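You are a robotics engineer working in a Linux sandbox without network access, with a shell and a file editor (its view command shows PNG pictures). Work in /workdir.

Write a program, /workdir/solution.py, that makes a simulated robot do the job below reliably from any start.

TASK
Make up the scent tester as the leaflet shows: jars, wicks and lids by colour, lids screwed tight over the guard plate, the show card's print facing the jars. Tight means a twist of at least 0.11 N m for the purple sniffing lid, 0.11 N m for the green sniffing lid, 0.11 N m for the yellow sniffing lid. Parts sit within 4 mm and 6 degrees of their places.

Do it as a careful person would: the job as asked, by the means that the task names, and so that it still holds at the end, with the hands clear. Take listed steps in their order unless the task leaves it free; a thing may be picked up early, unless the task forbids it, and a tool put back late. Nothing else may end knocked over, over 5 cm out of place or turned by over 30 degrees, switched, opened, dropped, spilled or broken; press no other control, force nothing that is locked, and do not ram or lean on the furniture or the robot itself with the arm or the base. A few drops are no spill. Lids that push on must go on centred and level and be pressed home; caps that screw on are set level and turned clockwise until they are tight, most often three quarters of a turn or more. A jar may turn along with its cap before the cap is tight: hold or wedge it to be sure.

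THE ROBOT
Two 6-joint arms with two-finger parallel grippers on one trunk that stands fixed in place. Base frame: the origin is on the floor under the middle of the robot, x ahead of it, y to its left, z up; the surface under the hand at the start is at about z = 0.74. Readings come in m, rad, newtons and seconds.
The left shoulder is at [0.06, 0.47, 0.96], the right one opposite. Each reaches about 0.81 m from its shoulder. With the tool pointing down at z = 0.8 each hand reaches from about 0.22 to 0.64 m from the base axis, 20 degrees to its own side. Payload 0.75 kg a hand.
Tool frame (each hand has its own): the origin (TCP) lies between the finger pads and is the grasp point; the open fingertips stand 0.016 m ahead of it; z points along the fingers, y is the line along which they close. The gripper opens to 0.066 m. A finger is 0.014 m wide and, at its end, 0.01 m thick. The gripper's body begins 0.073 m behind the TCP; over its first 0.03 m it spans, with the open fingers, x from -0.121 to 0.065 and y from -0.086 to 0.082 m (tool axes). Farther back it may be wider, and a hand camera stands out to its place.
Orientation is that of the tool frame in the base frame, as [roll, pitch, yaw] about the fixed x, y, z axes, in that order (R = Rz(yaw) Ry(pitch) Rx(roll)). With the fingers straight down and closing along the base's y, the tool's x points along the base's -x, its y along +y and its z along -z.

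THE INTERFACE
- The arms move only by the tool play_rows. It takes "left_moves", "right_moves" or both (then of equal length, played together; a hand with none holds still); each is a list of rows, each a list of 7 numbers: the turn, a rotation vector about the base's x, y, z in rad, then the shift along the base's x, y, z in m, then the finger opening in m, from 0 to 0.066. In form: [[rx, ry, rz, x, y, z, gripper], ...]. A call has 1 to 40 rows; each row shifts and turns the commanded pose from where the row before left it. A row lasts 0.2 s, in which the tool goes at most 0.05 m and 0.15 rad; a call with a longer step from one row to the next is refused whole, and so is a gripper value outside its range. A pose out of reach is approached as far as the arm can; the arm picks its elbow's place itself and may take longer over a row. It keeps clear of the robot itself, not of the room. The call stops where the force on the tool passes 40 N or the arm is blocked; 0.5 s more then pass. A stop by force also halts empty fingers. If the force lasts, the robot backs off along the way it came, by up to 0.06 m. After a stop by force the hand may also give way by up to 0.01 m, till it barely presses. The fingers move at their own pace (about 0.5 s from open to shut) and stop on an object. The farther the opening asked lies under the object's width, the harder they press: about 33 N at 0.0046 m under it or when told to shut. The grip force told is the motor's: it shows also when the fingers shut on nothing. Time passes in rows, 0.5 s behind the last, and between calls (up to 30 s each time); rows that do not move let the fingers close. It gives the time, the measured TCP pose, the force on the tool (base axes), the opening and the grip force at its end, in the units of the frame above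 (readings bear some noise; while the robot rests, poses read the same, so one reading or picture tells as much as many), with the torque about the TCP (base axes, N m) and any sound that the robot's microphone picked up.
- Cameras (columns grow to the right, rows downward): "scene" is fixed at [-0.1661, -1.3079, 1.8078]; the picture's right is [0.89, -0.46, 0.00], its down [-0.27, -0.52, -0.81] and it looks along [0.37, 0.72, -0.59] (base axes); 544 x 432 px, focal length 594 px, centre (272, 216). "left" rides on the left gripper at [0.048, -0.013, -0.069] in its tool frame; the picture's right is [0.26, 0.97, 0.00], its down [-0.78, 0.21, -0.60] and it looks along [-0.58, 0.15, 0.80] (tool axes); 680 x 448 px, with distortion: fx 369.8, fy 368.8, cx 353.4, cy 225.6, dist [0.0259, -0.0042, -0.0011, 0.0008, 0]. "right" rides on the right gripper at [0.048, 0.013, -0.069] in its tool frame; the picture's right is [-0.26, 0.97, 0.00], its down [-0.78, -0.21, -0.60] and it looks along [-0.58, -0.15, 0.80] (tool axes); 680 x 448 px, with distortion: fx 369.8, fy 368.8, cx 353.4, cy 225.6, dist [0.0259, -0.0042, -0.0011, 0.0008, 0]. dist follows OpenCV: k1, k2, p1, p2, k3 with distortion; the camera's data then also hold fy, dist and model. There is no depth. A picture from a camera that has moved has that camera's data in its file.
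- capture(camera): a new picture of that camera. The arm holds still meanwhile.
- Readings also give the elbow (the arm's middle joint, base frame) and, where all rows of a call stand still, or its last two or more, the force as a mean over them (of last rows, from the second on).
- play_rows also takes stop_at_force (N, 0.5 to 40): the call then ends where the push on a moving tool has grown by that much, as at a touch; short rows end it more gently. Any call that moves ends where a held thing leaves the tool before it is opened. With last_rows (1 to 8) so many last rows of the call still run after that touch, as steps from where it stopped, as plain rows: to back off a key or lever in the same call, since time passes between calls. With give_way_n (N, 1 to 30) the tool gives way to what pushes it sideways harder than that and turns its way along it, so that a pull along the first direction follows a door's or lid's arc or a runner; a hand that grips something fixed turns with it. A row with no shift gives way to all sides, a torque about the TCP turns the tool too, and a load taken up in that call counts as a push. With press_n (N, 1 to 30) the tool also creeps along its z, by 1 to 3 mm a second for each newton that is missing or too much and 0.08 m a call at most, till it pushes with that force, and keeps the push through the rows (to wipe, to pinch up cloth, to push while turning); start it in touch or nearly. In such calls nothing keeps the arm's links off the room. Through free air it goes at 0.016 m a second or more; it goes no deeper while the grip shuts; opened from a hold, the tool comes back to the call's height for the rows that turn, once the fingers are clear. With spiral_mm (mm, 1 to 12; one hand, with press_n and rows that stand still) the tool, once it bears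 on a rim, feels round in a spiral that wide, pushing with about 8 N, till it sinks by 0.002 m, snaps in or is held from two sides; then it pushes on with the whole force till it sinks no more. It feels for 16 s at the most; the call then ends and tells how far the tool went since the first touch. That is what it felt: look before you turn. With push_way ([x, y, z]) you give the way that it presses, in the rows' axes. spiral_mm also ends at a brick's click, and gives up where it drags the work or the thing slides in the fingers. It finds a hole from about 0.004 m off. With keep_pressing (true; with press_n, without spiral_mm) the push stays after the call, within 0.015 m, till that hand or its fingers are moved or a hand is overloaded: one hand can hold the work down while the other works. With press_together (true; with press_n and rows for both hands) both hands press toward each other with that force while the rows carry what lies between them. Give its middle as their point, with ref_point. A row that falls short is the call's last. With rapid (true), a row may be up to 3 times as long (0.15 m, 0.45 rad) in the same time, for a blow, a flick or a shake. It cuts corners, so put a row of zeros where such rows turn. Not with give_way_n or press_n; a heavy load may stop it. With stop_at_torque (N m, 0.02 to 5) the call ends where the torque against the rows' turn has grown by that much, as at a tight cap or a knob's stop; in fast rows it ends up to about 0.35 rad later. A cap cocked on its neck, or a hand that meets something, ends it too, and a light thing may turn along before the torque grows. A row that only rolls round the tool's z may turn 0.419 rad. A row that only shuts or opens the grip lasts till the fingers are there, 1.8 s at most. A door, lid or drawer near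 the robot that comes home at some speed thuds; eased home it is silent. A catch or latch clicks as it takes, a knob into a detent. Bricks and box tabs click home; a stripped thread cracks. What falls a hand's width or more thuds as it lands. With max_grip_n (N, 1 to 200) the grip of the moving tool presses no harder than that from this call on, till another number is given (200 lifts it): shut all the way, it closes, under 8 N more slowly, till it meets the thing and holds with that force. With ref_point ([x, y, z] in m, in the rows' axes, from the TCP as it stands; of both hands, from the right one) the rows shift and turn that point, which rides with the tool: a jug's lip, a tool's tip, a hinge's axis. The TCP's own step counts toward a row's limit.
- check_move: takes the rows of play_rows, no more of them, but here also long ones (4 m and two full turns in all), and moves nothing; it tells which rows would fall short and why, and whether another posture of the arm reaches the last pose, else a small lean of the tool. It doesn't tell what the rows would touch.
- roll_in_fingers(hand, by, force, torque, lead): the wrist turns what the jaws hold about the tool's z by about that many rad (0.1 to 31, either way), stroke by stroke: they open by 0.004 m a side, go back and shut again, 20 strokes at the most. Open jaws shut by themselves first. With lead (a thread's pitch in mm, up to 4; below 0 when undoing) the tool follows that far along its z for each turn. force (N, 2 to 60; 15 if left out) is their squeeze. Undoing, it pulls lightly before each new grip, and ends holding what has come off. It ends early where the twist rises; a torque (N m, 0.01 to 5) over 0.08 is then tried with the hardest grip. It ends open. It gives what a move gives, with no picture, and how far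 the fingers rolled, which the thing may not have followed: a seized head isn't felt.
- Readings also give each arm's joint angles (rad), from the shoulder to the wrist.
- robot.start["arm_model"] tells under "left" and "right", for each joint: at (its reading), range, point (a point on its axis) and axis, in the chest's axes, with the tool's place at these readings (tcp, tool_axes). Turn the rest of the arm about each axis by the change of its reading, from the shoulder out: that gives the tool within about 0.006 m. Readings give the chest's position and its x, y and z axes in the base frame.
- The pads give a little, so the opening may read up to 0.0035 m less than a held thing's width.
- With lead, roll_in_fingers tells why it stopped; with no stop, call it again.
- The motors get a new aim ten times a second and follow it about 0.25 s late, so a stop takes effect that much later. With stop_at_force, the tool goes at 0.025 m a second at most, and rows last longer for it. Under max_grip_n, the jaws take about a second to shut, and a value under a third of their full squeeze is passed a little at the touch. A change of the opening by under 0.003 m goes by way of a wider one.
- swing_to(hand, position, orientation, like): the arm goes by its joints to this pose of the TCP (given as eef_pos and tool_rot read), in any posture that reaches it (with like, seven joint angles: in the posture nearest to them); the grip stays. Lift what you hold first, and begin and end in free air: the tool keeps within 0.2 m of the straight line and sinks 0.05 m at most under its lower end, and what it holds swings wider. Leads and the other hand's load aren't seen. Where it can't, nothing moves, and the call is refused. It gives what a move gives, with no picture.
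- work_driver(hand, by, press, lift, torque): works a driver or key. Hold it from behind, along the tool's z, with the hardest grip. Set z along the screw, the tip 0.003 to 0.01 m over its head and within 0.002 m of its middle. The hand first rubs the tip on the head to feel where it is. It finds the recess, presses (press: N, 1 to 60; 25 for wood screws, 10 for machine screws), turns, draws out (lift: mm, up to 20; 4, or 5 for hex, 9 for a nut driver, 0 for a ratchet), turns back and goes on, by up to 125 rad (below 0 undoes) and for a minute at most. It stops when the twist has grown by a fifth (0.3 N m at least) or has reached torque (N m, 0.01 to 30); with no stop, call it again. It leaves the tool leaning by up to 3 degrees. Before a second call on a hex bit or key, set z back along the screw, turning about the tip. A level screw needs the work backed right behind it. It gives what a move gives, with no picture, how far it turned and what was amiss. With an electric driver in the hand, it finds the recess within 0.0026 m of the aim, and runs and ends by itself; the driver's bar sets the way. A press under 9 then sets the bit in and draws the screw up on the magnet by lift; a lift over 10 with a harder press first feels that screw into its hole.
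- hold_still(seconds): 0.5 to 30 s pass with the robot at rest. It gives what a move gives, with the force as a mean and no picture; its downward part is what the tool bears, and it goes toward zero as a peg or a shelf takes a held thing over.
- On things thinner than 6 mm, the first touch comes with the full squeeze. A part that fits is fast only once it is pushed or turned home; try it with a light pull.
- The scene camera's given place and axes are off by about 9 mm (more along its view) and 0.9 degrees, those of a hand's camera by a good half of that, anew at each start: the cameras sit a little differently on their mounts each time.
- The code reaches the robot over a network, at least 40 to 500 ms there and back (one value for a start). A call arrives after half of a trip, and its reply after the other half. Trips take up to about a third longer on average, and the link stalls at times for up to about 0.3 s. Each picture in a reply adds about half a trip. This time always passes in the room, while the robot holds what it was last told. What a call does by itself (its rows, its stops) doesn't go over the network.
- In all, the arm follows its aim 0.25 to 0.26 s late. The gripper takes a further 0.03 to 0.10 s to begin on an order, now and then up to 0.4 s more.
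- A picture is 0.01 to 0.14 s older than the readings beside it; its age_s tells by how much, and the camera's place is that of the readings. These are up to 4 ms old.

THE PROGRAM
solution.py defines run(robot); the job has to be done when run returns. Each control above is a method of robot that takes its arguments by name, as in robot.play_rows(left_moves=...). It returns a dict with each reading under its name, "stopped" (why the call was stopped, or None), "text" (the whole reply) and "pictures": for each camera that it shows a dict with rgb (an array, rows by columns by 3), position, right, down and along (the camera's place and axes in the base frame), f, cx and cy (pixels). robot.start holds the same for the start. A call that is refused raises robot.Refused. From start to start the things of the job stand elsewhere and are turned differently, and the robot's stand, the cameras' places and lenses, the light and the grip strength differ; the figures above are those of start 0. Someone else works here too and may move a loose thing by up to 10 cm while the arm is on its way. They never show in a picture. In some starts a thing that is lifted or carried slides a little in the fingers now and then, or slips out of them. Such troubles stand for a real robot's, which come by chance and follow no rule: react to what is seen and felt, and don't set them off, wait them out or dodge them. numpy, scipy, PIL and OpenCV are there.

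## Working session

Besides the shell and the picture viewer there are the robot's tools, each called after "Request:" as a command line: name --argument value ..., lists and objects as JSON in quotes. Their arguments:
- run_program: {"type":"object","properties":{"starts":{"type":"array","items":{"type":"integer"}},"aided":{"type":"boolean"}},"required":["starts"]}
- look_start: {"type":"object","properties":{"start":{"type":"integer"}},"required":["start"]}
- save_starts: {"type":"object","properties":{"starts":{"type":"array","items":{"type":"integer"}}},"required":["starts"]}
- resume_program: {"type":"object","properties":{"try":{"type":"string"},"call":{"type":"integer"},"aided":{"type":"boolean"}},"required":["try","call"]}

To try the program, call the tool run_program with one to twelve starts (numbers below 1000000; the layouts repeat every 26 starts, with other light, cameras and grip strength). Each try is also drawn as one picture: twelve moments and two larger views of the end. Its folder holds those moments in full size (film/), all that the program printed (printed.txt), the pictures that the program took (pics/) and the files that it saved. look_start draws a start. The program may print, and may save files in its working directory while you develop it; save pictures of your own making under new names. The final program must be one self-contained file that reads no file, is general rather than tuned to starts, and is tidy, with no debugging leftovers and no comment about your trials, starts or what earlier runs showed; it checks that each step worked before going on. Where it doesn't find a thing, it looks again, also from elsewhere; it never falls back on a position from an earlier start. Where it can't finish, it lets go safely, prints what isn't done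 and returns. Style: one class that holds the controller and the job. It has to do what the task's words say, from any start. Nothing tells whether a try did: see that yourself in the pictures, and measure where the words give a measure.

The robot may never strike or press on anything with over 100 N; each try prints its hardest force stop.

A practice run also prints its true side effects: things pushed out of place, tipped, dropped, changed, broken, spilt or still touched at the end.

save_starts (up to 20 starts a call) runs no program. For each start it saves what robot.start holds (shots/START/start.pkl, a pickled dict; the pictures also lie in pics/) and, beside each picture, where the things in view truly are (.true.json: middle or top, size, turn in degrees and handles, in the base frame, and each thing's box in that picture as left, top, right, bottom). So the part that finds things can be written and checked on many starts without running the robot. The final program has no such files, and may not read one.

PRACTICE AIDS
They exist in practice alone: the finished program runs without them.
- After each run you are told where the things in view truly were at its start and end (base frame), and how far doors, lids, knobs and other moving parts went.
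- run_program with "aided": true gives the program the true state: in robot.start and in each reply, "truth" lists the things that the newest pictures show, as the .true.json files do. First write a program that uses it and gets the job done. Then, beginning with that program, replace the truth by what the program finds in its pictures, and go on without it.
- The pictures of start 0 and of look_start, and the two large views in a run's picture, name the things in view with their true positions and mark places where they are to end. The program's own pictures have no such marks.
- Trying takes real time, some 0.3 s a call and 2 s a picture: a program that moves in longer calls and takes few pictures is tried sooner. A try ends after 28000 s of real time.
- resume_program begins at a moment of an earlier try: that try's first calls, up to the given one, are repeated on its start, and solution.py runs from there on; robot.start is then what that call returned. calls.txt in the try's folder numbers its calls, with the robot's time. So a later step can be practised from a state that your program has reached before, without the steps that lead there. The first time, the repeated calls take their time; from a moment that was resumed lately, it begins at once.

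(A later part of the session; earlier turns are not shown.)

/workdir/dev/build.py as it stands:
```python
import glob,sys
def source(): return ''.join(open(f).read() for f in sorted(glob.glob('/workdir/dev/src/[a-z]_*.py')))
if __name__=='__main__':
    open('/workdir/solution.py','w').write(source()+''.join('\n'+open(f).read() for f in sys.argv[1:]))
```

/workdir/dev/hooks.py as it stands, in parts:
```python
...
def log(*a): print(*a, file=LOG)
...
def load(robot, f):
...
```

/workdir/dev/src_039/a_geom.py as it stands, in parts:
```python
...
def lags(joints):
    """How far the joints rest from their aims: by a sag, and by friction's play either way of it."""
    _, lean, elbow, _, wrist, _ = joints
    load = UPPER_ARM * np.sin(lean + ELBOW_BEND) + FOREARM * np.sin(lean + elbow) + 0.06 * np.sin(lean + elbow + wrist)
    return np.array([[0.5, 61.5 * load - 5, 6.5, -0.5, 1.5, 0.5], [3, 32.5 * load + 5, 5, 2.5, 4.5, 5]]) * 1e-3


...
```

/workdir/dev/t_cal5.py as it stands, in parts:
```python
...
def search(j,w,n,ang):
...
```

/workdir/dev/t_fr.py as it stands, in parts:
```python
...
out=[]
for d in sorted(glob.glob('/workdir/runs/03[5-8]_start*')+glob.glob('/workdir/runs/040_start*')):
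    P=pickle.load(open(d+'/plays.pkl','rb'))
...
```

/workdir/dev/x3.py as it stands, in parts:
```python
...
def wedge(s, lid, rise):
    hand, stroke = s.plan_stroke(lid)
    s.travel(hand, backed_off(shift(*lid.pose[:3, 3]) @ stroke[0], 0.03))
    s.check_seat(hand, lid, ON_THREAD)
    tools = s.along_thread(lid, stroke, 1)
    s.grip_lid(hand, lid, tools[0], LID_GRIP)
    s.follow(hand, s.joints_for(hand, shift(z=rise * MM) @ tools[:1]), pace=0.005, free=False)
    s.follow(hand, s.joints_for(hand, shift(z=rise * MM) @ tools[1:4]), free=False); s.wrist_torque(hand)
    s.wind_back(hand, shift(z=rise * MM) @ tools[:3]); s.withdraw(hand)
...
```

```bash
cd /workdir/runs; sed -E 's/ +/ /g; s/\.00//g; s/\[ /[/g; s/share.*seat//; s/wrist_torque//' 044_start1045/log.txt | grep -vE 'sight base|fingers|slide|settle|travel' | cut -d' ' -f2,5- | cut -c1-150; grep TRUTH 044_start1045/log.txt
```

```text
412 plan_stroke ======== green lid right n 51 tilt 0
414 sight green lid  r[-0.3 0.5 0.0] t[-0.8 -0.3 6.5]
418  0.09 turned 1.4 g 12 p [0.50 -0.10 16.60]
419  0.05 turned 2.3 g 12 p [0 -0 14]
420  0.05 turned 3.2 g 16 p [-0.50 -0 13.60]
421  0.03 turned 4.1 g 16 p [0.10 0 14.80]
422  0.04 turned 5.0 g 16 p [-0.20 0.10 12.50]
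423  0.06 turned 5.5 g 16 p [-0 0.60 16.20]
428 sight green lid  r[0.2 -0.7 0.0] t[-0.8 0.3 4.5]
434  0.02 turned 6.4 g 13 p [1.10 0.50 11.60]
435  0.07 turned 7.3 g 13 p [0.30 0 10.60]
436  0.07 turned 8.2 g 13 p [0.10 0.40 10.40]
437  0.01 turned 9.1 g 13 p [0.10 0.50 10.10]
438  0.06 turned 10.0 g 12 p [-0.30 0.30 9.60]
439  0.01 turned 10.5 g 12 p [0.10 0.30 9.40]
444 sight green lid  r[0.6 -1.7 0.0] t[-1.0 0.1 2.0]
450  0.06 turned 11.4 g 16 p [0.30 -0.60 10.80]
451  0.04 turned 11.7 g 16 p [0.70 -0.30 11.30]
452  0.09 turned 12.0 g 16 p [0.40 -0.20 10.60]
453  0.12 turned 12.3 g 16 p [-0.40 -0.50 12.20]
454  0.16 turned 12.6 g 14 p [-0.40 -0.60 15.10]
455  0.32 turned 12.9 g 15 p [-0.70 -0.50 10.60]
459 sight green lid  r[0.2 -1.1 0.0] t[-0.6 -0.1 0.8]
463  0.05 turned 13.0 g 15 p [-0.90 -0.30 12.30]
464  0.41 turned 13.1 g 15 p [-1.40 -0.30 11.80]
469 sight green lid  r[-0.1 -1.2 0.0] t[-0.7 -0.0 1.6]
469 advance CK green lid done True cpu 4
469 plan_stroke ======== green lid right n 51 tilt 0
471 sight green lid  r[0.0 -0.8 0.0] t[-0.6 -0.1 1.1]
475  0.35 turned 13.1 g 15 p [2 -0.40 13.70]
wedged gjar:782/0 yjar:782/0 gate:792/0 plid:809/0 glid:809/0 ylid:748/0 [([0.501, -0.092, 0.754], 178.0)]
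481 plan_stroke ======== green lid right n 51 tilt 0
483 sight green lid  r[-0.0 -0.6 0.0] t[-0.6 -0.1 0.9]
486  0.37 turned 13.4 g 15 p [-0.10 0 10.40]
490 sight green lid  r[0.1 -0.4 0.0] t[-0.5 -0.0 0.6]
496  0.11 turned 13.5 g 14 p [-1 -0.50 12.20]
497  0.42 turned 13.6 g 14 p [-1 -0.40 11.90]
502 sight green lid  r[-0.1 -0.8 0.0] t[-0.7 -0.0 1.6]
502 advance CK green lid done True cpu 5
after yjar:782/0 gate:792/0 plid:809/0 glid:809/0 ylid:748/0 [([0.501, -0.092, 0.754], 178.0)]
503 plan_stroke ======== green lid right n 51 tilt 0
505 sight green lid  r[0.2 -0.5 0.0] t[-0.6 -0.1 1.0]
512  0.45 turned 13.6 g 16 p [1.10 -0.20 17.40]
wedged gjar:782/0 yjar:782/0 gate:792/0 plid:809/0 glid:809/0 ylid:748/0 [([0.501, -0.092, 0.754], 178.0)]
518 plan_stroke ======== green lid right n 51 tilt 0
520 sight green lid  r[0.2 -0.6 0.0] t[-0.7 -0.1 1.0]
527  0.35 turned 13.9 g 15 p [-0.60 -0.40 11.30]
531 sight green lid  r[0.2 -0.4 0.0] t[-0.5 -0.1 0.6]
537  0.09 turned 14.0 g 15 p [-1.60 -0.30 11.80]
538  0.48 turned 14.1 g 15 p [-1.70 -0.20 11.80]
543 sight green lid  r[-0.0 -0.7 0.0] t[-0.6 0.0 1.6]
543 advance CK green lid done True cpu 7
after yjar:782/0 gate:792/0 plid:809/0 glid:809/0 ylid:748/0 [([0.501, -0.092, 0.754], 178.0)]
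544 plan_stroke ======== green lid right n 51 tilt 0
546 sight green lid  r[0.2 -0.6 0.0] t[-0.6 -0.1 1.0]
550  0.23 turned 14.1 g 15 p [-0.10 -2 22.40]
wedged gjar:789/6 yjar:782/0 gate:801/6 plid:810/3 glid:815/6 ylid:748/0 [([0.501, -0.092, 0.754], 178.0)]
556 plan_stroke ======== green lid right n 51 tilt 0
558 sight green lid  r[0.9 -0.9 -0.0] t[-1.5 -0.3 2.2]
565 recover ok
565 plan_stroke ======== green lid right n 51 tilt 0
567 sight green lid  r[0.5 -1.8 0.0] t[-2.5 -0.2 3.2]
573 recover ok
573 plan_stroke ======== green lid right n 51 tilt 0
575 sight green lid  r[0.3 -4.7 0.1] t[-4.9 -0.3 7.0]
575 the green lid doesn't sit right [base 0.99/174][green lid 0.94/60]
579 recover ok
579 plan_stroke ======== green lid right n 51 tilt 0
584 anchor right True [-0.86 -0.97 5.27 0.02 -4.32 -0.65]
587 measure_lid green lid  r[-0.6 -2.5 0.0] t[-4.3 -0.0 8.4]
587 plan_stroke ======== green lid right n 51 tilt 0
589 measure_lid green lid  r[1.5 -5.1 -0.1] t[-4.9 -1.0 7.3]
599 locate base 0.0 
599 the base isn't where it was [base 0.04/164][base 0.08/128]
603 recover ok
621 locate base 0.8995241581259151 [494.82 -78.85 739.62] 169 up 1.0
621 advance CK green lid done False cpu 27
621 plan_stroke ======== green lid right n 27 tilt 7
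626 anchor right True [-0.24 0.41 1.58 -0.37 -1.92 1.93]
629 measure_lid green lid  r[-0.9 -5.0 0.0] t[-4.1 0.7 7.8]
629 plan_stroke ======== green lid right n 26 tilt 7
631 measure_lid green lid  r[0.2 -6.2 -0.0] t[-4.0 0.3 7.1]
642 measure_lid green lid  r[0.9 -2.6 -0.0] t[-3.5 -0.7 6.9]
652 measure_lid green lid  r[0.9 -2.5 -0.0] t[-3.3 -0.9 7.0]
659 measure_lid green lid  r[1.2 -0.2 -0.0] t[-2.4 -0.5 7.5]
664 measure_held green lid share 1 met 40 n1 r[0.7 3.6 -0.2] t[-4.3 -0.1 -2.9]
664 unscrew green lid
664 mend green lid
664 advance CK green lid done False cpu 30
664 plan ======== green lid right cost 1.2 direct held
666 measure_held green lid share 1 met 40 n6 r[0.2 0.3 -0.1] t[0.1 0.0 -0.1]
668 measure_held green lid share 1 met 41 n6 r[0.0 0.2 -0.0] t[-0.0 -0.0 -0.1]
669 sink green lid to -4 True n=0 (0.5 0.1 -3.0)
673 sink green lid to -8 False n=3 (1.9 1.0 -3.3) (0.8 0.1 -3.1) (-0.4 -0.9 -3.0) (-0.2 0.5 -3.0)
674 lower green lid True 3.7
679 sight green lid  r[-0.1 -4.0 -0.0] t[-2.6 -0.1 8.1]
679 advance CK green lid done False cpu 32
679 plan_stroke ======== green lid right n 26 tilt 7
681 locate base 0.0 
681 the base isn't where it was [base 0.40/126][base 0.40/126]
after yjar:782/0 gate:801/6 plid:810/3 glid:816/4 [([0.499, -0.076, 0.754], 170.0)]
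682 plan_stroke ======== green lid right n 26 tilt 7
684 sight green lid  r[-0.4 -4.6 -0.1] t[-3.1 -0.2 8.2]
688  0.02 turned 0.5 g 13 p [-1.10 -0.80 26.60]
wedged gjar:782/0 yjar:782/0 gate:801/6 plid:810/3 glid:818/15 ylid:748/0 [([0.499, -0.076, 0.754], 170.0)]
698 recover ok
716 advance CK green lid done False cpu 36
716 plan_stroke ======== green lid right n 27 tilt 7
718 sight green lid  r[-1.2 -6.9 -0.2] t[-3.4 0.3 9.8]
718 the green lid doesn't sit right [base 0.64/126][base 0.64/126]
722 recover ok
722 plan_stroke ======== green lid right n 26 tilt 7
727 anchor right True [-0.38 1.20 1.91 2.34 -2.07 -2.15]
730 measure_lid green lid  r[6.3 -6.8 0.3] t[-1.2 -1.5 11.2]
730 plan_stroke ======== green lid right n 26 tilt 7
732 measure_lid green lid  r[8.9 -8.4 0.6] t[-1.2 -1.9 10.6]
741 measure_held green lid share 1 met 42 n1 r[0.3 3.3 0.0] t[-2.0 0.0 -6.0]
741 unscrew green lid
741 mend green lid
741 advance CK green lid done False cpu 39
741 plan ======== green lid right cost 1.1 direct held
743 measure_held green lid share 1 met 43 n6 r[-0.0 0.4 0.1] t[0.1 0.0 -0.2]
745 measure_held green lid share 1 met 42 n2 r[-0.1 0.1 -0.0] t[0.1 -0.0 -0.1]
747 sink green lid to -4 True n=1 (1.4 2.1 0.1) (-1.1 -2.2 -3.8)
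748 sink green lid to -8 True n=0 (1.0 -0.4 -3.8)
749 lower green lid True 2.8
754 sight green lid  r[-0.7 -4.2 -0.1] t[-0.4 -0.3 8.0]
754 advance CK green lid done False cpu 40
754 plan_stroke ======== green lid right n 26 tilt 7
756 sight green lid  r[-1.0 -4.6 -0.1] t[-0.7 -0.4 8.3]
760  0.03 turned 1.4 g 13 p [-2.50 -0.20 18.60]
761  0.04 turned 2.3 g 13 p [-2.90 0.30 18.10]
762  0.10 turned 3.0 g 13 p [-2.50 1.30 17.90]
766 sight green lid  r[-2.5 -6.9 -0.2] t[-2.8 -0.1 5.9]
766 the green lid doesn't sit right [base 0.42/33][base 0.37/57]
770 recover ok
770 plan_stroke ======== green lid right n 26 tilt 7
776 anchor right True [0.24 2.12 5.43 -0.19 -7.52 0.62]
779 measure_lid green lid  r[0.5 -5.7 -0.0] t[-3.9 -0.4 7.9]
779 plan_stroke ======== green lid right n 27 tilt 7
781 measure_lid green lid  r[0.2 -6.1 -0.0] t[-3.9 -1.0 7.2]
793 measure_lid green lid  r[-0.3 -4.5 0.0] t[0.4 -0.0 7.5]
797 measure_held green lid share 1 met 42 n1 r[0.6 3.7 -0.1] t[-1.0 -0.1 -0.4]
797 unscrew green lid
797 mend green lid
797 advance CK green lid done False cpu 44
797 plan ======== green lid right cost 0.7 direct held
799 measure_held green lid share 1 met 44 n6 r[0.3 0.3 0.0] t[-0.1 0.1 -0.0]
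803 measure_held green lid share 1 met 41 n6 r[0.1 0.1 -0.0] t[0.1 0.0 -0.1]
809 sink green lid to -4 True n=0 (0.2 0.8 -3.5)
811 sink green lid to -8 True n=1 (0.5 0.9 -3.6) (1.4 1.0 -4.2)
812 lower green lid True 2.0
817 sight green lid  r[0.4 -4.1 -0.1] t[-2.6 -0.2 8.2]
817 advance CK green lid done False cpu 46
817 plan_stroke ======== green lid right n 26 tilt 7
819 sight green lid  r[-0.2 -3.9 -0.1] t[-2.9 -0.5 8.2]
824  0.02 turned 1.4 g 13 p [-1.30 0.50 16.40]
825  0.04 turned 2.3 g 13 p [-2 0.40 16]
826  0.07 turned 3.0 g 13 p [-2 1.60 16.10]
830 sight green lid  r[-0.9 -5.3 -0.1] t[-3.9 -0.0 6.8]
830 the green lid doesn't sit right [base 0.32/47][base 0.38/50]
834 recover ok
834 plan_stroke ======== green lid right n 26 tilt 7
839 anchor right True [-0.01 1.71 4.86 -0.13 -6.55 0.36]
842 measure_lid green lid  r[1.1 -6.1 -0.1] t[-4.1 -0.3 7.8]
842 plan_stroke ======== green lid right n 26 tilt 7
844 measure_lid green lid  r[0.6 -6.2 -0.0] t[-4.0 -0.9 7.2]
855 measure_lid green lid  r[-0.5 -3.7 0.0] t[-2.8 -0.7 7.4]
863 measure_held green lid share 1 met 41 n1 r[0.1 3.3 0.1] t[-4.3 0.2 -2.9]
863 unscrew green lid
863 mend green lid
863 advance CK green lid done False cpu 49
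863 plan ======== green lid right cost 1.2 direct held
865 measure_held green lid share 1 met 40 n6 r[-0.1 0.3 0.0] t[0.1 0.0 -0.2]
870 measure_held green lid share 1 met 41 n2 r[-0.1 0.1 0.0] t[0.0 -0.0 -0.1]
873 sink green lid to -4 True n=2 (1.7 1.4 0.2) (0.6 1.3 -0.0) (-1.5 -1.4 -3.2)
877 sink green lid to -8 False n=3 (1.1 1.5 -3.1) (1.9 1.8 -3.1) (0.2 -0.6 -3.3) (0.6 -0.1 -3.5)
878 lower green lid True 3.4
883 sight green lid  r[-0.1 -4.2 -0.1] t[-2.5 -0.2 8.2]
883 advance CK green lid done False cpu 50
883 plan_stroke ======== green lid right n 25 tilt 7
885 sight green lid  r[-0.6 -3.8 -0.1] t[-2.9 -0.0 8.1]
888  0.08 turned 1.4 g 12 p [-1.70 -0.40 16]
889  0.07 turned 2.3 g 16 p [-2.70 0.70 15.90]
890  0.14 turned 2.9 g 16 p [-3.60 1.80 15.50]
894 sight green lid  r[-1.1 -5.4 -0.1] t[-3.9 0.5 7.1]
894 the green lid doesn't sit right [base 1/3][green lid 0.88/55]
898 recover ok
898 plan_stroke ======== green lid right n 25 tilt 7
904 anchor right True [0.31 -0.19 2.07 -0.31 -1.82 1.48]
907 measure_lid green lid  r[1.0 -6.6 -0.1] t[-3.9 -0.3 8.0]
907 plan_stroke ======== green lid right n 26 tilt 7
909 measure_lid green lid  r[0.4 -6.1 -0.0] t[-4.0 -0.9 7.1]
921 measure_lid green lid  r[-0.3 -5.0 0.0] t[0.8 -0.7 7.4]
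929 measure_held green lid share 1 met 41 n1 r[0.7 4.0 -0.1] t[-0.1 0.0 -3.1]
929 unscrew green lid
929 mend green lid
929 advance CK green lid done False cpu 52
929 plan ======== green lid right cost 1.1 direct held
931 measure_held green lid share 1 met 42 n6 r[0.1 0.4 0.1] t[0.0 -0.0 -0.1]
933 measure_held green lid share 1 met 42 n2 r[0.0 0.2 0.0] t[0.0 0.0 -0.1]
939 sink green lid to -4 True n=1 (0.7 0.6 -0.2) (-0.4 -0.9 -3.3)
942 sink green lid to -8 True n=2 (0.7 0.5 -3.2) (0.8 1.8 -3.8) (0.7 0.8 -4.3)
943 lower green lid True 1.8
948 sight green lid  r[0.0 -4.3 -0.1] t[0.3 -0.3 7.9]
948 advance CK green lid done False cpu 53
948 plan_stroke ======== green lid right n 25 tilt 7
950 sight green lid  r[-0.3 -4.7 -0.1] t[0.2 -0.0 8.2]
953  0.04 turned 1.4 g 12 p [-1.80 0.10 16]
954  0.04 turned 2.3 g 12 p [-0.50 -0.20 16.10]
955  0.06 turned 2.9 g 12 p [-1.10 -0.40 16.20]
959 locate green lid 0.0 
959 the green lid isn't where it was [base 0.67/6][base 0.19/47]
after yjar:782/0 gate:801/6 plid:810/3 glid:819/17 ylid:748/0 [([0.499, -0.076, 0.754], 170.0)]
TRUTH wedged 5 pjar:782/0 gjar:782/0 yjar:782/0 gate:792/0 plid:809/0 glid:809/0 ylid:748/0 [([0.501, -0.092, 0.754], 178.0)]
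TRUTH after pjar:782/0 gjar:782/0 yjar:782/0 gate:792/0 plid:809/0 glid:809/0 ylid:748/0 [([0.501, -0.092, 0.754], 178.0)]
TRUTH wedged 8 pjar:782/0 gjar:782/0 yjar:782/0 gate:792/0 plid:809/0 glid:809/0 ylid:748/0 [([0.501, -0.092, 0.754], 178.0)]
TRUTH after pjar:782/0 gjar:782/0 yjar:782/0 gate:792/0 plid:809/0 glid:809/0 ylid:748/0 [([0.501, -0.092, 0.754], 178.0)]
TRUTH wedged 11 pjar:783/3 gjar:789/6 yjar:782/0 gate:801/6 plid:810/3 glid:815/6 ylid:748/0 [([0.501, -0.092, 0.754], 178.0)]
TRUTH after pjar:783/3 gjar:784/4 yjar:782/0 gate:801/6 plid:810/3 glid:816/4 [([0.499, -0.076, 0.754], 170.0)]
TRUTH wedged 7 pjar:783/3 gjar:782/0 yjar:782/0 gate:801/6 plid:810/3 glid:818/15 ylid:748/0 [([0.499, -0.076, 0.754], 170.0)]
TRUTH after pjar:783/3 gjar:783/0 yjar:782/0 gate:801/6 plid:810/3 glid:819/17 ylid:748/0 [([0.499, -0.076, 0.754], 170.0)]
```

```bash
cd /workdir/dev; cat > t_st.py <<'E'
from rv import *
import sys
np.set_printoptions(formatter={'float':lambda v:'%5.1f'%v,'int':lambda v:'%4d'%v})
P=pickle.load(open('/workdir/runs/%s/plays.pkl'%sys.argv[1],'rb')); a,b=int(sys.argv[2]),int(sys.argv[3])
q0=None
for p in P:
    if a<=p[0]<=b:
        n,h,aim,q=p[:4]; sag,play=lags(q)
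        if q0 is None: q0=q
        I=lambda v:(v[:5]*1e3).round().astype(int)
        s='%d q%s aim%s'%(n,I(q-q0),I(aim+sag-q0))
        if len(p)>6: s+=' want%s %s'%(I(p[6]-q0),'free' if p[7] else '')
        print(s)
E
python3 t_st.py 044_start1045 415 456; sed -n '415,456p' ../runs/044_start1045/log.txt >/dev/null; grep -E '^ 4(1[5-9]|2|3|4|5[0-5]).*(settle|slide)' ../runs/044_start1045/log.txt | cut -c1-100
```

```text
415 q[   0    0    0    0    0] aim[   4   18    9   -4    0] want[   2   -6    4   -3    4] free
416 q[   0    1   -2   -1    5] aim[   1   14    2   -1    9] want[   0    0    0    0    6] free
418 q[   4   -7    7   -5    3] aim[   5   -3   13   -3   -2] want[   2   -3    8   -3   -1] 
419 q[   2   -5   14   -2   -7] aim[  -1   20   10   -1   -3] want[   2   -3    9   -3   -2] 
420 q[   2    2    1   -4    2] aim[   1   19    5   -3   -4] want[   2   -3    9   -3   -3] 
421 q[   3   -5   10   -5   -3] aim[   2   -2   15   -2   -5] want[   2   -2   10   -3   -4] 
422 q[   2    1    6   -2   -3] aim[   0   21   10   -1   -6] want[   2   -2   11   -3   -5] 
423 q[   2  -10   16   -4   -4] aim[   3   -2   15   -3   -6] want[   2   -2   11   -3   -6] 
424 q[   2  -10   16   -4   -4] aim[   2  -10   16   -4   -4]
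427 q[   1    8    4   -3    3] aim[   1   18   -2   -1    7] want[   2   -7    3   -3    7] free
429 q[   1    5  -13   -4    6] aim[   1   17  -10   -2    4] want[   1    8   -5   -3    3] free
430 q[   2    7  -17   -6   11] aim[   1   13    0   -3    6] want[   1    5   -5   -4    6] free
431 q[   2    9  -17   -2   12] aim[   1   12   -6   -1    9] want[   2    7  -11   -2   11] free
432 q[   2    8  -15   -2   11] aim[   1   12   -9   -1   11] want[   2    9  -13   -2   12] free
434 q[   1   -6   24    0  -15] aim[   0    2    9   -2   -4] want[   2    2    4   -3   -3] 
435 q[   2   -7   28   -1  -24] aim[   2   27    0   -4   -5] want[   2    3    5   -3   -4] 
436 q[   1   -7   29   -3  -25] aim[   2   27    1   -3   -6] want[   2    3    6   -3   -5] 
437 q[   2   -6   27   -4  -23] aim[   2   27    1   -3   -6] want[   2    3    6   -3   -6] 
438 q[   2    2   15   -6  -16] aim[   2   28    2   -2   -7] want[   2    4    7   -3   -7] 
439 q[   2    1   17   -5  -16] aim[   0   26    2   -1   -8] want[   2    4    7   -3   -8] 
440 q[   3   -9   36   -6  -30] aim[   2    1   17   -5  -16]
443 q[   0    2   19   -2  -10] aim[   0   23   -6   -1    5] want[   2   -1   -1   -3    5] free
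445 q[   3    0   15   -2   -8] aim[   4   17    6   -2   -8] want[   2    2   11   -2  -10] free
446 q[   3    2   18   -3  -18] aim[   4   11   13   -2  -18] want[   3    0   15   -2  -14] free
447 q[   3    2   17   -4  -16] aim[   3    9    4   -3   -4] want[   3    2    9   -3   -8] free
448 q[   3    0   14   -4   -5] aim[   3    7    4   -4   -5] want[   3    2    9   -4   -9] free
450 q[   3    3    8   -4   -9] aim[  -1   21   11   -1  -10] want[   2    4   10   -3  -10] 
451 q[   3    1   10   -3   -7] aim[  -1   13   12   -2  -10] want[   2    4   10   -3  -10] 
452 q[   3    4    7   -4   -6] aim[  -1   26   10   -2  -11] want[   2    4   10   -3  -11] 
453 q[   2    6   -3   -4    0] aim[   0    4   14   -2  -11] want[   2    4   10   -3  -11] 
454 q[   3    7  -14   -4   12] aim[   0    4   15   -2  -11] want[   2    4   10   -3  -11] 
455 q[   3    5    5   -7   -9] aim[   0    4   15   -2  -16] want[   2    4   10   -3  -11] 
456 q[   3    5    0   -7   -3] aim[   3    5    5   -7   -9]
 415 p1    754.8 slide r[ -0.2   0.0   0.3] t[  -1.3   -0.3    2.0] Fz 4
 416 p1    756.1 settle r[ -0.0  -0.1   0.3] t[  -0.8    0.2    1.2]
 432 p2    794.2 settle r[  0.0  -0.0   0.1] t[  -0.7   -0.7   -1.0]
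 448 p3    832.4 settle r[  0.2  -0.2  -0.2] t[   1.5    0.6    0.5]
```

```bash
cd /workdir/dev; cat > t_el.py <<'E'
from rv import *
import re,collections
out=[]
for d in sorted(glob.glob('/workdir/runs/03[5-8]_start*')+glob.glob('/workdir/runs/040_start*')+sys.argv[1:]):
    P={p[0]:p for p in pickle.load(open(d+'/plays.pkl','rb'))}
    cur=None
    for l in open(d+'/log.txt'):
        l=re.sub(' +',' ',l)
        m=re.search(r'plan_stroke ======== (\w+) lid (\w+) n (\d+) tilt (-?\d+)',l)
        if m: cur=dict(d=d[-13:],c=m[1],hand=m[2],n=int(m[3]),tilt=int(m[4]),el=[],rise=0,lo=None,dev=[]); out.append(cur); continue
        if cur is None: continue
        m=re.search(r'(\d+) p\d+ \S+ wrist_torque (\S+) turned (\S+) g (\d+) p \[ ?(\S+) (\S+) (\S+?)\]',l)
        if m:
            h=float(m[7])+min(float(m[3]),12.6)*2.8/6.283
            if cur['lo'] is not None: cur['rise']=max(cur['rise'],h-cur['lo'])
            cur['lo']=h if cur['lo'] is None else min(cur['lo'],h)
            p=P[int(m[1])]; cur['el'].append(p[3][2]); cur['dev'].append((p[2]+lags(p[3])[0]-p[3])[2]*1e3)
        elif 'sight' in l: cur['lo']=None
out=[o for o in out if o['el']]
for lo,hi in zip((0,.6,.7,.8,.9,1.0,1.2,1.5),(.6,.7,.8,.9,1.0,1.2,1.5,3)):
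    for t in (0,1):
        v=[o for o in out if lo<=min(o['el'])<hi and (o['tilt']>0)==t]
        if v: print('elbow %.1f-%.1f tilted %d n %d'%(lo,hi,t,len(v)),'elbow dev sd %.1f'%np.mean([np.std(o['dev']) for o in v]),sorted([round(o['rise'],1) for o in v])[::-1][:12])
E
python3 t_el.py; sed -n 1,110p src/g_plan.py
```

```text
elbow 0.6-0.7 tilted 0 n 12 elbow dev sd 9.5 [10.0, 7.7, 7.5, 7.0, 6.7, 6.7, 6.1, 4.9, 4.3, 4.1, 3.9, 2.0]
elbow 0.6-0.7 tilted 1 n 39 elbow dev sd 11.1 [3.5, 3.1, 2.7, 2.7, 2.4, 2.3, 1.9, 1.4, 1.4, 1.1, 1.1, 0.9]
elbow 0.7-0.8 tilted 0 n 5 elbow dev sd 9.2 [3.0, 2.1, 2.1, 1.9, 1.7]
elbow 0.7-0.8 tilted 1 n 3 elbow dev sd 8.4 [0.8, 0.6, 0.4]
elbow 0.8-0.9 tilted 0 n 17 elbow dev sd 6.2 [3.9, 3.8, 3.7, 2.5, 2.3, 2.2, 2.1, 1.9, 1.8, 1.6, 1.0, 0.8]
elbow 0.9-1.0 tilted 0 n 13 elbow dev sd 6.6 [2.8, 2.7, 2.1, 1.9, 1.8, 1.3, 1.2, 1.1, 0.9, 0.8, 0.6, 0.5]
elbow 1.0-1.2 tilted 0 n 34 elbow dev sd 4.8 [2.3, 2.2, 1.9, 1.7, 1.6, 1.6, 1.4, 1.4, 1.4, 1.4, 1.4, 1.3]
elbow 1.2-1.5 tilted 0 n 26 elbow dev sd 4.4 [2.4, 1.6, 1.4, 1.3, 1.2, 1.2, 1.2, 1.1, 1.1, 0.9, 0.9, 0.9]
elbow 1.5-3.0 tilted 0 n 3 elbow dev sd 4.7 [1.1, 0.8, 0.5]

    # ------------------------------------------------------------ planning

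    def hand_cloud(self, hand):
        return apply(self.tool(hand), hand_points(round(self.arms[hand].opening, 3))[:, :3])

    def droop(self, hand):
        """How far a corner of a card that is held off its middle would sink if it swung in the fingers."""
        arm = self.arms[hand]
        return 1.2 * abs((inv(arm.grip) @ shift(z=PINCH))[0, 3]) if arm.held.kind == "card" else 0.0

    def moving_points(self, hand):
        """Points all over a hand and its load, in the tool's frame, each with the room that it needs."""
        arm = self.arms[hand]
        points = hand_points(round(max(arm.opening, arm.width), 3))
        if arm.held:
            form = arm.held.shape
            load = apply(arm.grip, np.vstack([form.corners[::1 + len(form.corners) // 40], form.edges.point[::12]]))
            if self.droop(hand) > 5 * MM:
                load = np.vstack([load, load - self.droop(hand) * self.tool(hand)[2, :3]])
            points = np.vstack([points, np.c_[load, np.zeros(len(load))]])
        return points

    def gaps(self, tools, points, ignored, other_hand=None):
        """For each tool pose, the room between its points and the table, each thing and the other hand."""
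        cloud, margin = apply(tools, points[:, :3]), 0.045
        obstacles = [(apply(thing.pose, thing.shape.corners),
                      partial(clearance, pose=thing.pose, pieces=thing.shape.pieces)) for thing in self.others(ignored)]
        if other_hand is not None:
            obstacles.append((other_hand, lambda near: cKDTree(other_hand).query(near)[0] - 0.012))
        gaps = np.full((len(tools), len(obstacles) + 1), margin - points[:, 3].max())
        gaps[:, 0] = (cloud[..., 2] - TABLE - points[:, 3]).min(1)
        lowest, highest = cloud.min(0), cloud.max(0)
        for column, (corners, distance) in enumerate(obstacles, 1):
            low, high = corners.min(0) - margin, corners.max(0) + margin
            some = np.flatnonzero(((highest > low) & (lowest < high)).all(1))
            rows, near = np.nonzero(((cloud[:, some] > low) & (cloud[:, some] < high)).all(2))
            if len(rows):
                np.minimum.at(gaps[:, column], rows, distance(cloud[rows, some[near]]) - points[some[near], 3])
        return gaps

    def strain(self, hand, tools):
        """How awkward tool poses are for an arm; infinite where it can't reach them."""
        joints = self.joints_for(hand, tools)
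        margin = joint_margin(joints)
        twist = 0.12 * joints[..., 3] ** 2 + 0.06 * joints[..., 5] ** 2
        return np.where(margin > 0, 0.12 / (abs(margin) + 0.04) + twist, np.inf)

    def grasp_cost(self, hand, thing, tools, opening):
        """The cost of holding a thing with these tool poses, with the ways there and away."""
        cost = self.strain(hand, tools)
        for away in (backed_off(tools), shift(z=thing.guide + 1.5 * HOVER) @ tools):
            excess = (-joint_margin(self.joints_for(hand, away))).clip(0)
            cost += np.where(excess < 0.07, (excess / 0.025) ** 2, np.inf)
        rows = np.flatnonzero(np.isfinite(cost))
        for part in np.array_split(rows, len(rows) // 200 + 1) if len(rows) else []:
            gaps = np.minimum(*(self.gaps(backed_off(tools[part], back), hand_points(round(opening, 3)), thing)
                                for back in (0, 0.6 * BACK_OFF)))
            crowding = ((0.011 - gaps[:, 1:]).clip(0) / 0.006) ** 2
            cost[part] += np.where(gaps.min(1) > 0.5 * MM, crowding.sum(1), np.inf)
        return cost

    def holds(self, hand, thing):
        """The ways in which a hand can hold a thing: a row of tool poses for each family of grasps."""
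        table = thing.grasps
        first = table.members[:, 0]
        return Record(hand=hand, tools=table.held[table.members], opening=table.opening[first],
                      cost=table.cost[first], grasp=first)

    def present_hold(self, hand):
        arm = self.arms[hand]
        return Record(hand=hand, tools=arm.held.shape.alike[None] @ inv(arm.grip),
                      opening=np.array([arm.opening + 0.012]), cost=np.zeros(1), grasp=[None])

    def picks(self, hand, thing):
        """The holds, each with its best grasp on the thing as it lies, and that one's cost."""
        table, holds = thing.grasps, self.holds(hand, thing)
        pose = shift(z=max(TABLE - apply(thing.pose, thing.shape.corners)[:, 2].min(), 0)) @ thing.pose
        tools = pose @ table.pick
        failures = sum(norm(difference(tools, tried) * (1, 1, 1, 15, 15, 15), axis=1) < 0.35 for tried in thing.tried)
        cost = table.cost + 1.5 * failures ** 2
        for opening in set(table.opening):
            rows = table.opening == opening
            cost[rows] += self.grasp_cost(hand, thing, tools[rows], opening)
        order = np.lexsort((cost, table.family))
        holds.grasp = order[np.unique(table.family[order], return_index=True)[1]]
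        holds.cost = cost[holds.grasp]
        return holds

    def holding_costs(self, thing, pose, holds):
        """What each tool pose of the holds costs on the thing at a pose."""
        cost = np.full(holds.tools.shape[:2], np.inf)
        for opening in set(holds.opening):
            rows = (holds.opening == opening) & np.isfinite(holds.cost)
            if rows.any():
                tools = pose @ holds.tools[rows].reshape(-1, 4, 4)
                cost[rows] = self.grasp_cost(holds.hand, thing, tools, opening).reshape(-1, cost.shape[1])
        return cost

    def placing_costs(self, thing, holds):
        """The same at a part's place, where the camera should look down on the base.

        The plate is not to be seen edge-on, a lid needs room for a first twist,
        and the card goes in best when it is held by its middle."""
        goal, cameras = self.goal(thing), holds.tools @ self.arms[holds.hand].mount
        cost = self.holding_costs(thing, goal, holds)
        if thing.kind == "plate":
            cost += BLIND * (0.04 - cameras[..., 2, 3]).clip(0) / 0.01
        if thing.kind == "lid":
            cost += np.minimum(np.roll(cost, 2, 1), 5)
```

```bash
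cd /workdir/dev; ls src; wc -l src/*; cat src/g_plan.py
```

```text
a_geom.py
b_shapes.py
c_pictures.py
d_arms.py
e_seeing.py
f_calib.py
g_plan.py
h_handle.py
   202 src/a_geom.py
   311 src/b_shapes.py
   106 src/c_pictures.py
   198 src/d_arms.py
   345 src/e_seeing.py
   106 src/f_calib.py
   236 src/g_plan.py
   443 src/h_handle.py
  1947 total

    # ------------------------------------------------------------ planning

    def hand_cloud(self, hand):
        return apply(self.tool(hand), hand_points(round(self.arms[hand].opening, 3))[:, :3])

    def droop(self, hand):
        """How far a corner of a card that is held off its middle would sink if it swung in the fingers."""
        arm = self.arms[hand]
        return 1.2 * abs((inv(arm.grip) @ shift(z=PINCH))[0, 3]) if arm.held.kind == "card" else 0.0

    def moving_points(self, hand):
        """Points all over a hand and its load, in the tool's frame, each with the room that it needs."""
        arm = self.arms[hand]
        points = hand_points(round(max(arm.opening, arm.width), 3))
        if arm.held:
            form = arm.held.shape
            load = apply(arm.grip, np.vstack([form.corners[::1 + len(form.corners) // 40], form.edges.point[::12]]))
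            if self.droop(hand) > 5 * MM:
                load = np.vstack([load, load - self.droop(hand) * self.tool(hand)[2, :3]])
            points = np.vstack([points, np.c_[load, np.zeros(len(load))]])
        return points

    def gaps(self, tools, points, ignored, other_hand=None):
        """For each tool pose, the room between its points and the table, each thing and the other hand."""
        cloud, margin = apply(tools, points[:, :3]), 0.045
        obstacles = [(apply(thing.pose, thing.shape.corners),
                      partial(clearance, pose=thing.pose, pieces=thing.shape.pieces)) for thing in self.others(ignored)]
        if other_hand is not None:
            obstacles.append((other_hand, lambda near: cKDTree(other_hand).query(near)[0] - 0.012))
        gaps = np.full((len(tools), len(obstacles) + 1), margin - points[:, 3].max())
        gaps[:, 0] = (cloud[..., 2] - TABLE - points[:, 3]).min(1)
        lowest, highest = cloud.min(0), cloud.max(0)
        for column, (corners, distance) in enumerate(obstacles, 1):
            low, high = corners.min(0) - margin, corners.max(0) + margin
            some = np.flatnonzero(((highest > low) & (lowest < high)).all(1))
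            rows, near = np.nonzero(((cloud[:, some] > low) & (cloud[:, some] < high)).all(2))
            if len(rows):
                np.minimum.at(gaps[:, column], rows, distance(cloud[rows, some[near]]) - points[some[near], 3])
        return gaps

    def strain(self, hand, tools):
        """How awkward tool poses are for an arm; infinite where it can't reach them."""
        joints = self.joints_for(hand, tools)
        margin = joint_margin(joints)
        twist = 0.12 * joints[..., 3] ** 2 + 0.06 * joints[..., 5] ** 2
        return np.where(margin > 0, 0.12 / (abs(margin) + 0.04) + twist, np.inf)

    def grasp_cost(self, hand, thing, tools, opening):
        """The cost of holding a thing with these tool poses, with the ways there and away."""
        cost = self.strain(hand, tools)
        for away in (backed_off(tools), shift(z=thing.guide + 1.5 * HOVER) @ tools):
            excess = (-joint_margin(self.joints_for(hand, away))).clip(0)
            cost += np.where(excess < 0.07, (excess / 0.025) ** 2, np.inf)
        rows = np.flatnonzero(np.isfinite(cost))
        for part in np.array_split(rows, len(rows) // 200 + 1) if len(rows) else []:
            gaps = np.minimum(*(self.gaps(backed_off(tools[part], back), hand_points(round(opening, 3)), thing)
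                                for back in (0, 0.6 * BACK_OFF)))
            crowding = ((0.011 - gaps[:, 1:]).clip(0) / 0.006) ** 2
            cost[part] += np.where(gaps.min(1) > 0.5 * MM, crowding.sum(1), np.inf)
        return cost

    def holds(self, hand, thing):
        """The ways in which a hand can hold a thing: a row of tool poses for each family of grasps."""
        table = thing.grasps
        first = table.members[:, 0]
        return Record(hand=hand, tools=table.held[table.members], opening=table.opening[first],
                      cost=table.cost[first], grasp=first)

    def present_hold(self, hand):
        arm = self.arms[hand]
        return Record(hand=hand, tools=arm.held.shape.alike[None] @ inv(arm.grip),
                      opening=np.array([arm.opening + 0.012]), cost=np.zeros(1), grasp=[None])

    def picks(self, hand, thing):
        """The holds, each with its best grasp on the thing as it lies, and that one's cost."""
        table, holds = thing.grasps, self.holds(hand, thing)
        pose = shift(z=max(TABLE - apply(thing.pose, thing.shape.corners)[:, 2].min(), 0)) @ thing.pose
        tools = pose @ table.pick
        failures = sum(norm(difference(tools, tried) * (1, 1, 1, 15, 15, 15), axis=1) < 0.35 for tried in thing.tried)
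        cost = table.cost + 1.5 * failures ** 2
        for opening in set(table.opening):
            rows = table.opening == opening
            cost[rows] += self.grasp_cost(hand, thing, tools[rows], opening)
        order = np.lexsort((cost, table.family))
        holds.grasp = order[np.unique(table.family[order], return_index=True)[1]]
        holds.cost = cost[holds.grasp]
        return holds

    def holding_costs(self, thing, pose, holds):
        """What each tool pose of the holds costs on the thing at a pose."""
        cost = np.full(holds.tools.shape[:2], np.inf)
        for opening in set(holds.opening):
            rows = (holds.opening == opening) & np.isfinite(holds.cost)
            if rows.any():
                tools = pose @ holds.tools[rows].reshape(-1, 4, 4)
                cost[rows] = self.grasp_cost(holds.hand, thing, tools, opening).reshape(-1, cost.shape[1])
        return cost

    def placing_costs(self, thing, holds):
        """The same at a part's place, where the camera should look down on the base.

        The plate is not to be seen edge-on, a lid needs room for a first twist,
        and the card goes in best when it is held by its middle."""
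        goal, cameras = self.goal(thing), holds.tools @ self.arms[holds.hand].mount
        cost = self.holding_costs(thing, goal, holds)
        if thing.kind == "plate":
            cost += BLIND * (0.04 - cameras[..., 2, 3]).clip(0) / 0.01
        if thing.kind == "lid":
            cost += np.minimum(np.roll(cost, 2, 1), 5)
        if thing.kind == "card":
            cost += ((holds.tools @ shift(z=PINCH))[..., 0, 3] / 0.022) ** 2
        cameras = shift(z=thing.guide + HOVER) @ goal @ cameras
        x, y, z = np.moveaxis(apply(inv(cameras) @ self.base.pose, self.base.shape.edges.point[::8]), -1, 0)
        shown = ((abs(x) < 0.85 * z) & (y > -0.58 * z) & (y < -0.28 * z)).sum(-1)
        return cost + BLIND * (1 - shown / 25).clip(0) + 20 * (0.6 + holds.tools[..., 2, 2]).clip(0)

    @staticmethod
    def cheapest(legs, price):
        """The plan that goes straight, with the hold that costs least once price is added."""
        options = [(holds.cost + price(holds).min(1), holds) for holds in legs]
        costs, holds = min(options, key=lambda option: option[0].min())
        return Record(cost=costs.min(), hand=holds.hand, grasp=holds.grasp[costs.argmin()], stop=None, taker=None)

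    def free_places(self, thing, lying=False):
        """Places on the table where a thing can be set down between two holds, and how cramped each is."""
        form, step = thing.shape, 0.04 if lying else 0.02
        yaws = np.arange(0, 2 * np.pi / (1 if lying else form.symmetry), np.pi / (12 if thing.kind == "plate" else 6))
        x, y, yaw = grid(np.arange(0.3, 0.7, step), np.arange(-0.4, 0.4, step), yaws)
        poses = shift(x, y, TABLE) @ turn("z", yaw) @ (thing.rests[1] if lying else np.eye(4))
        sides = ConvexHull(np.vstack([self.table_top, apply(self.base.pose, self.base.shape.corners)[:, :2]])).equations
        corners = apply(poses, form.corners[::1 + len(form.corners) // 40])[..., :2]
        beyond = (corners @ sides[:, :2].T + sides[:, 2]).max((1, 2))
        poses, beyond = poses[beyond < 0.015], beyond[beyond < 0.015]
        points = apply(poses, form.edges.point[::4])
        room = np.min([clearance(points, other.pose, other.shape.pieces).min(1) for other in self.others(thing)], 0)
        cramped = 20 * (0.045 - room).clip(0) + 150 * (0.02 - room).clip(0) + 100 * beyond.clip(0)
        return poses[room > 0.009], cramped[room > 0.009]

    def plan_by_table(self, thing, firsts, seconds, best, lying=False):
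        """Improves on the best plan, if it can, by a stop on the table between a first and a second hold."""
        stops, cramped = self.free_places(thing, lying)
        least = cramped + DETOUR
        for legs in (firsts, seconds) if len(stops) else ():
            costs = [holds.cost + self.strain(holds.hand, stops[:, None, None] @ holds.tools).min(2) for holds in legs]
            least = least + np.hstack(costs).min(1)
        for count, stop in enumerate(np.argsort(least)[:120]):
            if best.cost <= least[stop] + 0.05 * count:
                break
            price = partial(self.holding_costs, thing, stops[stop])
            plan, onward = self.cheapest(firsts, price), self.cheapest(seconds, price)
            plan.cost, plan.stop = plan.cost + onward.cost + cramped[stop] + DETOUR, stops[stop]
            best = min(best, plan, key=lambda plan: plan.cost)
        return best

    def shared_room(self, thing, giving, taking):
        """The room that two hands leave each other as one comes to a thing and the other leaves it."""
        points, distances = hand_points(OPEN), np.array([[0], [BACK_OFF / 2], [BACK_OFF]])
        return min(self.gaps(backed_off(moving, distances), points, thing, apply(still, points[:, :3])).min()
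                   for moving, still in ((giving, taking), (taking, giving)))

    def plan_by_air(self, thing, firsts, seconds, best):
        """Improves on the best plan, if it can, by passing the thing from one hand to the other."""
        x, y, z, yaw = grid((0.36, 0.42), (-0.06, 0, 0.06), (0.12, 0.17), np.arange(0, 2 * np.pi, np.pi / 6))
        stops = shift(x, y, TABLE + z) @ turn("z", yaw)
        low = 40 * (0.18 - z)
        for giver in firsts:
            taker = next(holds for holds in seconds if holds.hand != giver.hand)
            giving, taking = (holds.cost + self.strain(holds.hand, stops[:, None] @ holds.tools[:, 0])
                              for holds in (giver, taker))
            costs = giving[:, :, None] + taking[:, None] + low[:, None, None] + DETOUR
            wrists = [apply(holds.tools[:, 0], [(0, 0, -0.07)])[:, 0] for holds in (giver, taker)]
            totals = np.where(norm(wrists[0][:, None] - wrists[1], axis=2) > 0.125, costs.min(0), np.inf)
            for given, taken in zip(*np.unravel_index(totals.argsort(None)[:1500], totals.shape)):
                if totals[given, taken] >= best.cost:
                    break
                stop = stops[costs[:, given, taken].argmin()]
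                tool = stop @ taker.tools[taken]
                room = self.shared_room(thing, stop @ giver.tools[given, 0], tool[0])
                cost = totals[given, taken] + (max(0.03 - room, 0) / 0.01) ** 2
                if room > 0.01 and cost < best.cost and np.isfinite(self.grasp_cost(taker.hand, thing, tool, OPEN)[0]):
                    best = Record(cost=cost, hand=giver.hand, grasp=giver.grasp[given], stop=stop,
                                  taker=taker.grasp[taken])
        return best

    def plan(self, thing):
        """The hand and the grasp that take a part home, or to a stop on its way where it is grasped anew.

        A toppled part may first have to be laid down another way round, and the card to be passed there and back.
        With no way at all, the cost is infinite."""
        holder = self.holder_of(thing)
        firsts = [self.present_hold(holder)] if holder else [self.picks(hand, thing) for hand in HANDS]
        seconds = [self.holds(hand, thing) for hand in HANDS]
        for holds in seconds:
            holds.cost = holds.cost + self.placing_costs(thing, holds).min(1)
        best = self.cheapest(firsts, partial(self.placing_costs, thing))
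        best.cost += thing.misses ** 2 if holder else 0
        if best.cost > sum(min(holds.cost.min() for holds in legs) for legs in (firsts, seconds)) + DETOUR + 1:
            if thing.kind != "card":
                best = self.plan_by_table(thing, firsts, seconds, best)
            if thing.kind == "card" or thing.kind == "plate" and best.cost > 8 * DETOUR:
                best = self.plan_by_air(thing, firsts, seconds, best)
        if np.isinf(best.cost) and thing.kind == "card":
            best = self.plan_by_air(thing, firsts, [self.holds(hand, thing) for hand in HANDS], best)
        if np.isinf(best.cost) and len(thing.rests) > 1:
            for holds in seconds:
                holds.cost = np.where(holds.tools[:, 0, 2, 2] < -0.55, np.minimum(holds.cost, 4 * DETOUR), holds.cost)
            best = self.plan_by_table(thing, firsts, seconds, best, lying=True)
        return best

    def plan_stroke(self, lid):
        """The hand that best turns a lid, and its tool poses through one clockwise stroke, from the lid's foot."""
        options = []
        for hand, tilt in product(HANDS, TILTS[(TILTS >= 0) & (TILTS < 0.7)]):
            azimuths = azimuth_from(hand, lid.pose[:3, 3]) + np.arange(2.5, -2.55, -0.1)
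            stroke = shift(z=(10.5 + 3 * np.sin(tilt)) * MM) @ pointing_down(azimuths, tilt) @ shift(z=-PINCH)
            cost = self.grasp_cost(hand, lid, shift(*(self.base.pose @ lid.home)[:3, 3]) @ stroke, 0.056)
            bounds = np.flatnonzero(np.diff(np.r_[0, cost < 1.6, 0])).reshape(-1, 2)
            options += [(40 / (end - start - 1) + (tilt / 0.45) ** 2 + cost[start:end].mean(), hand, stroke[start:end])
                        for start, end in bounds if end - start > 5]
        if not options:
            raise RuntimeError(f"no hand has room to turn the {lid.name}")
        return min(options, key=lambda option: option[0])[1:]

    def plan_onlooker(self, hand, thing, descent=0.0):
        """A tool pose from which a free hand sees the face of a thing that the other one is to lower by a descent."""
        target, other = thing.pose[:3, 3] + (0.015 - descent) * UP, self.hand_cloud(OTHER[hand])
        tools = self.viewpoints(hand, target, (0.24, 0.28, 0.32))
        tools = tools[self.gaps(tools, hand_points(OPEN), None, np.vstack([other, other - descent * UP])).min(1) > 0.03]
        if not len(tools):
            raise RuntimeError(f"the {hand} hand has no room to look at the {thing.name}")
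        sight = (tools @ self.arms[hand].mount)[:, :3, 3] - target
        distance = norm(sight, axis=1)
        facing = sight @ thing.pose[:3, :3] @ thing.shape.face / distance
        merit = np.minimum(abs(facing), 0.6) + 0.1 * (facing > 0) - abs(sight[:, 2] / distance - 0.65) - 1.5 * distance
        return tools[(merit - 0.1 * self.strain(hand, tools)).argmax()]
```

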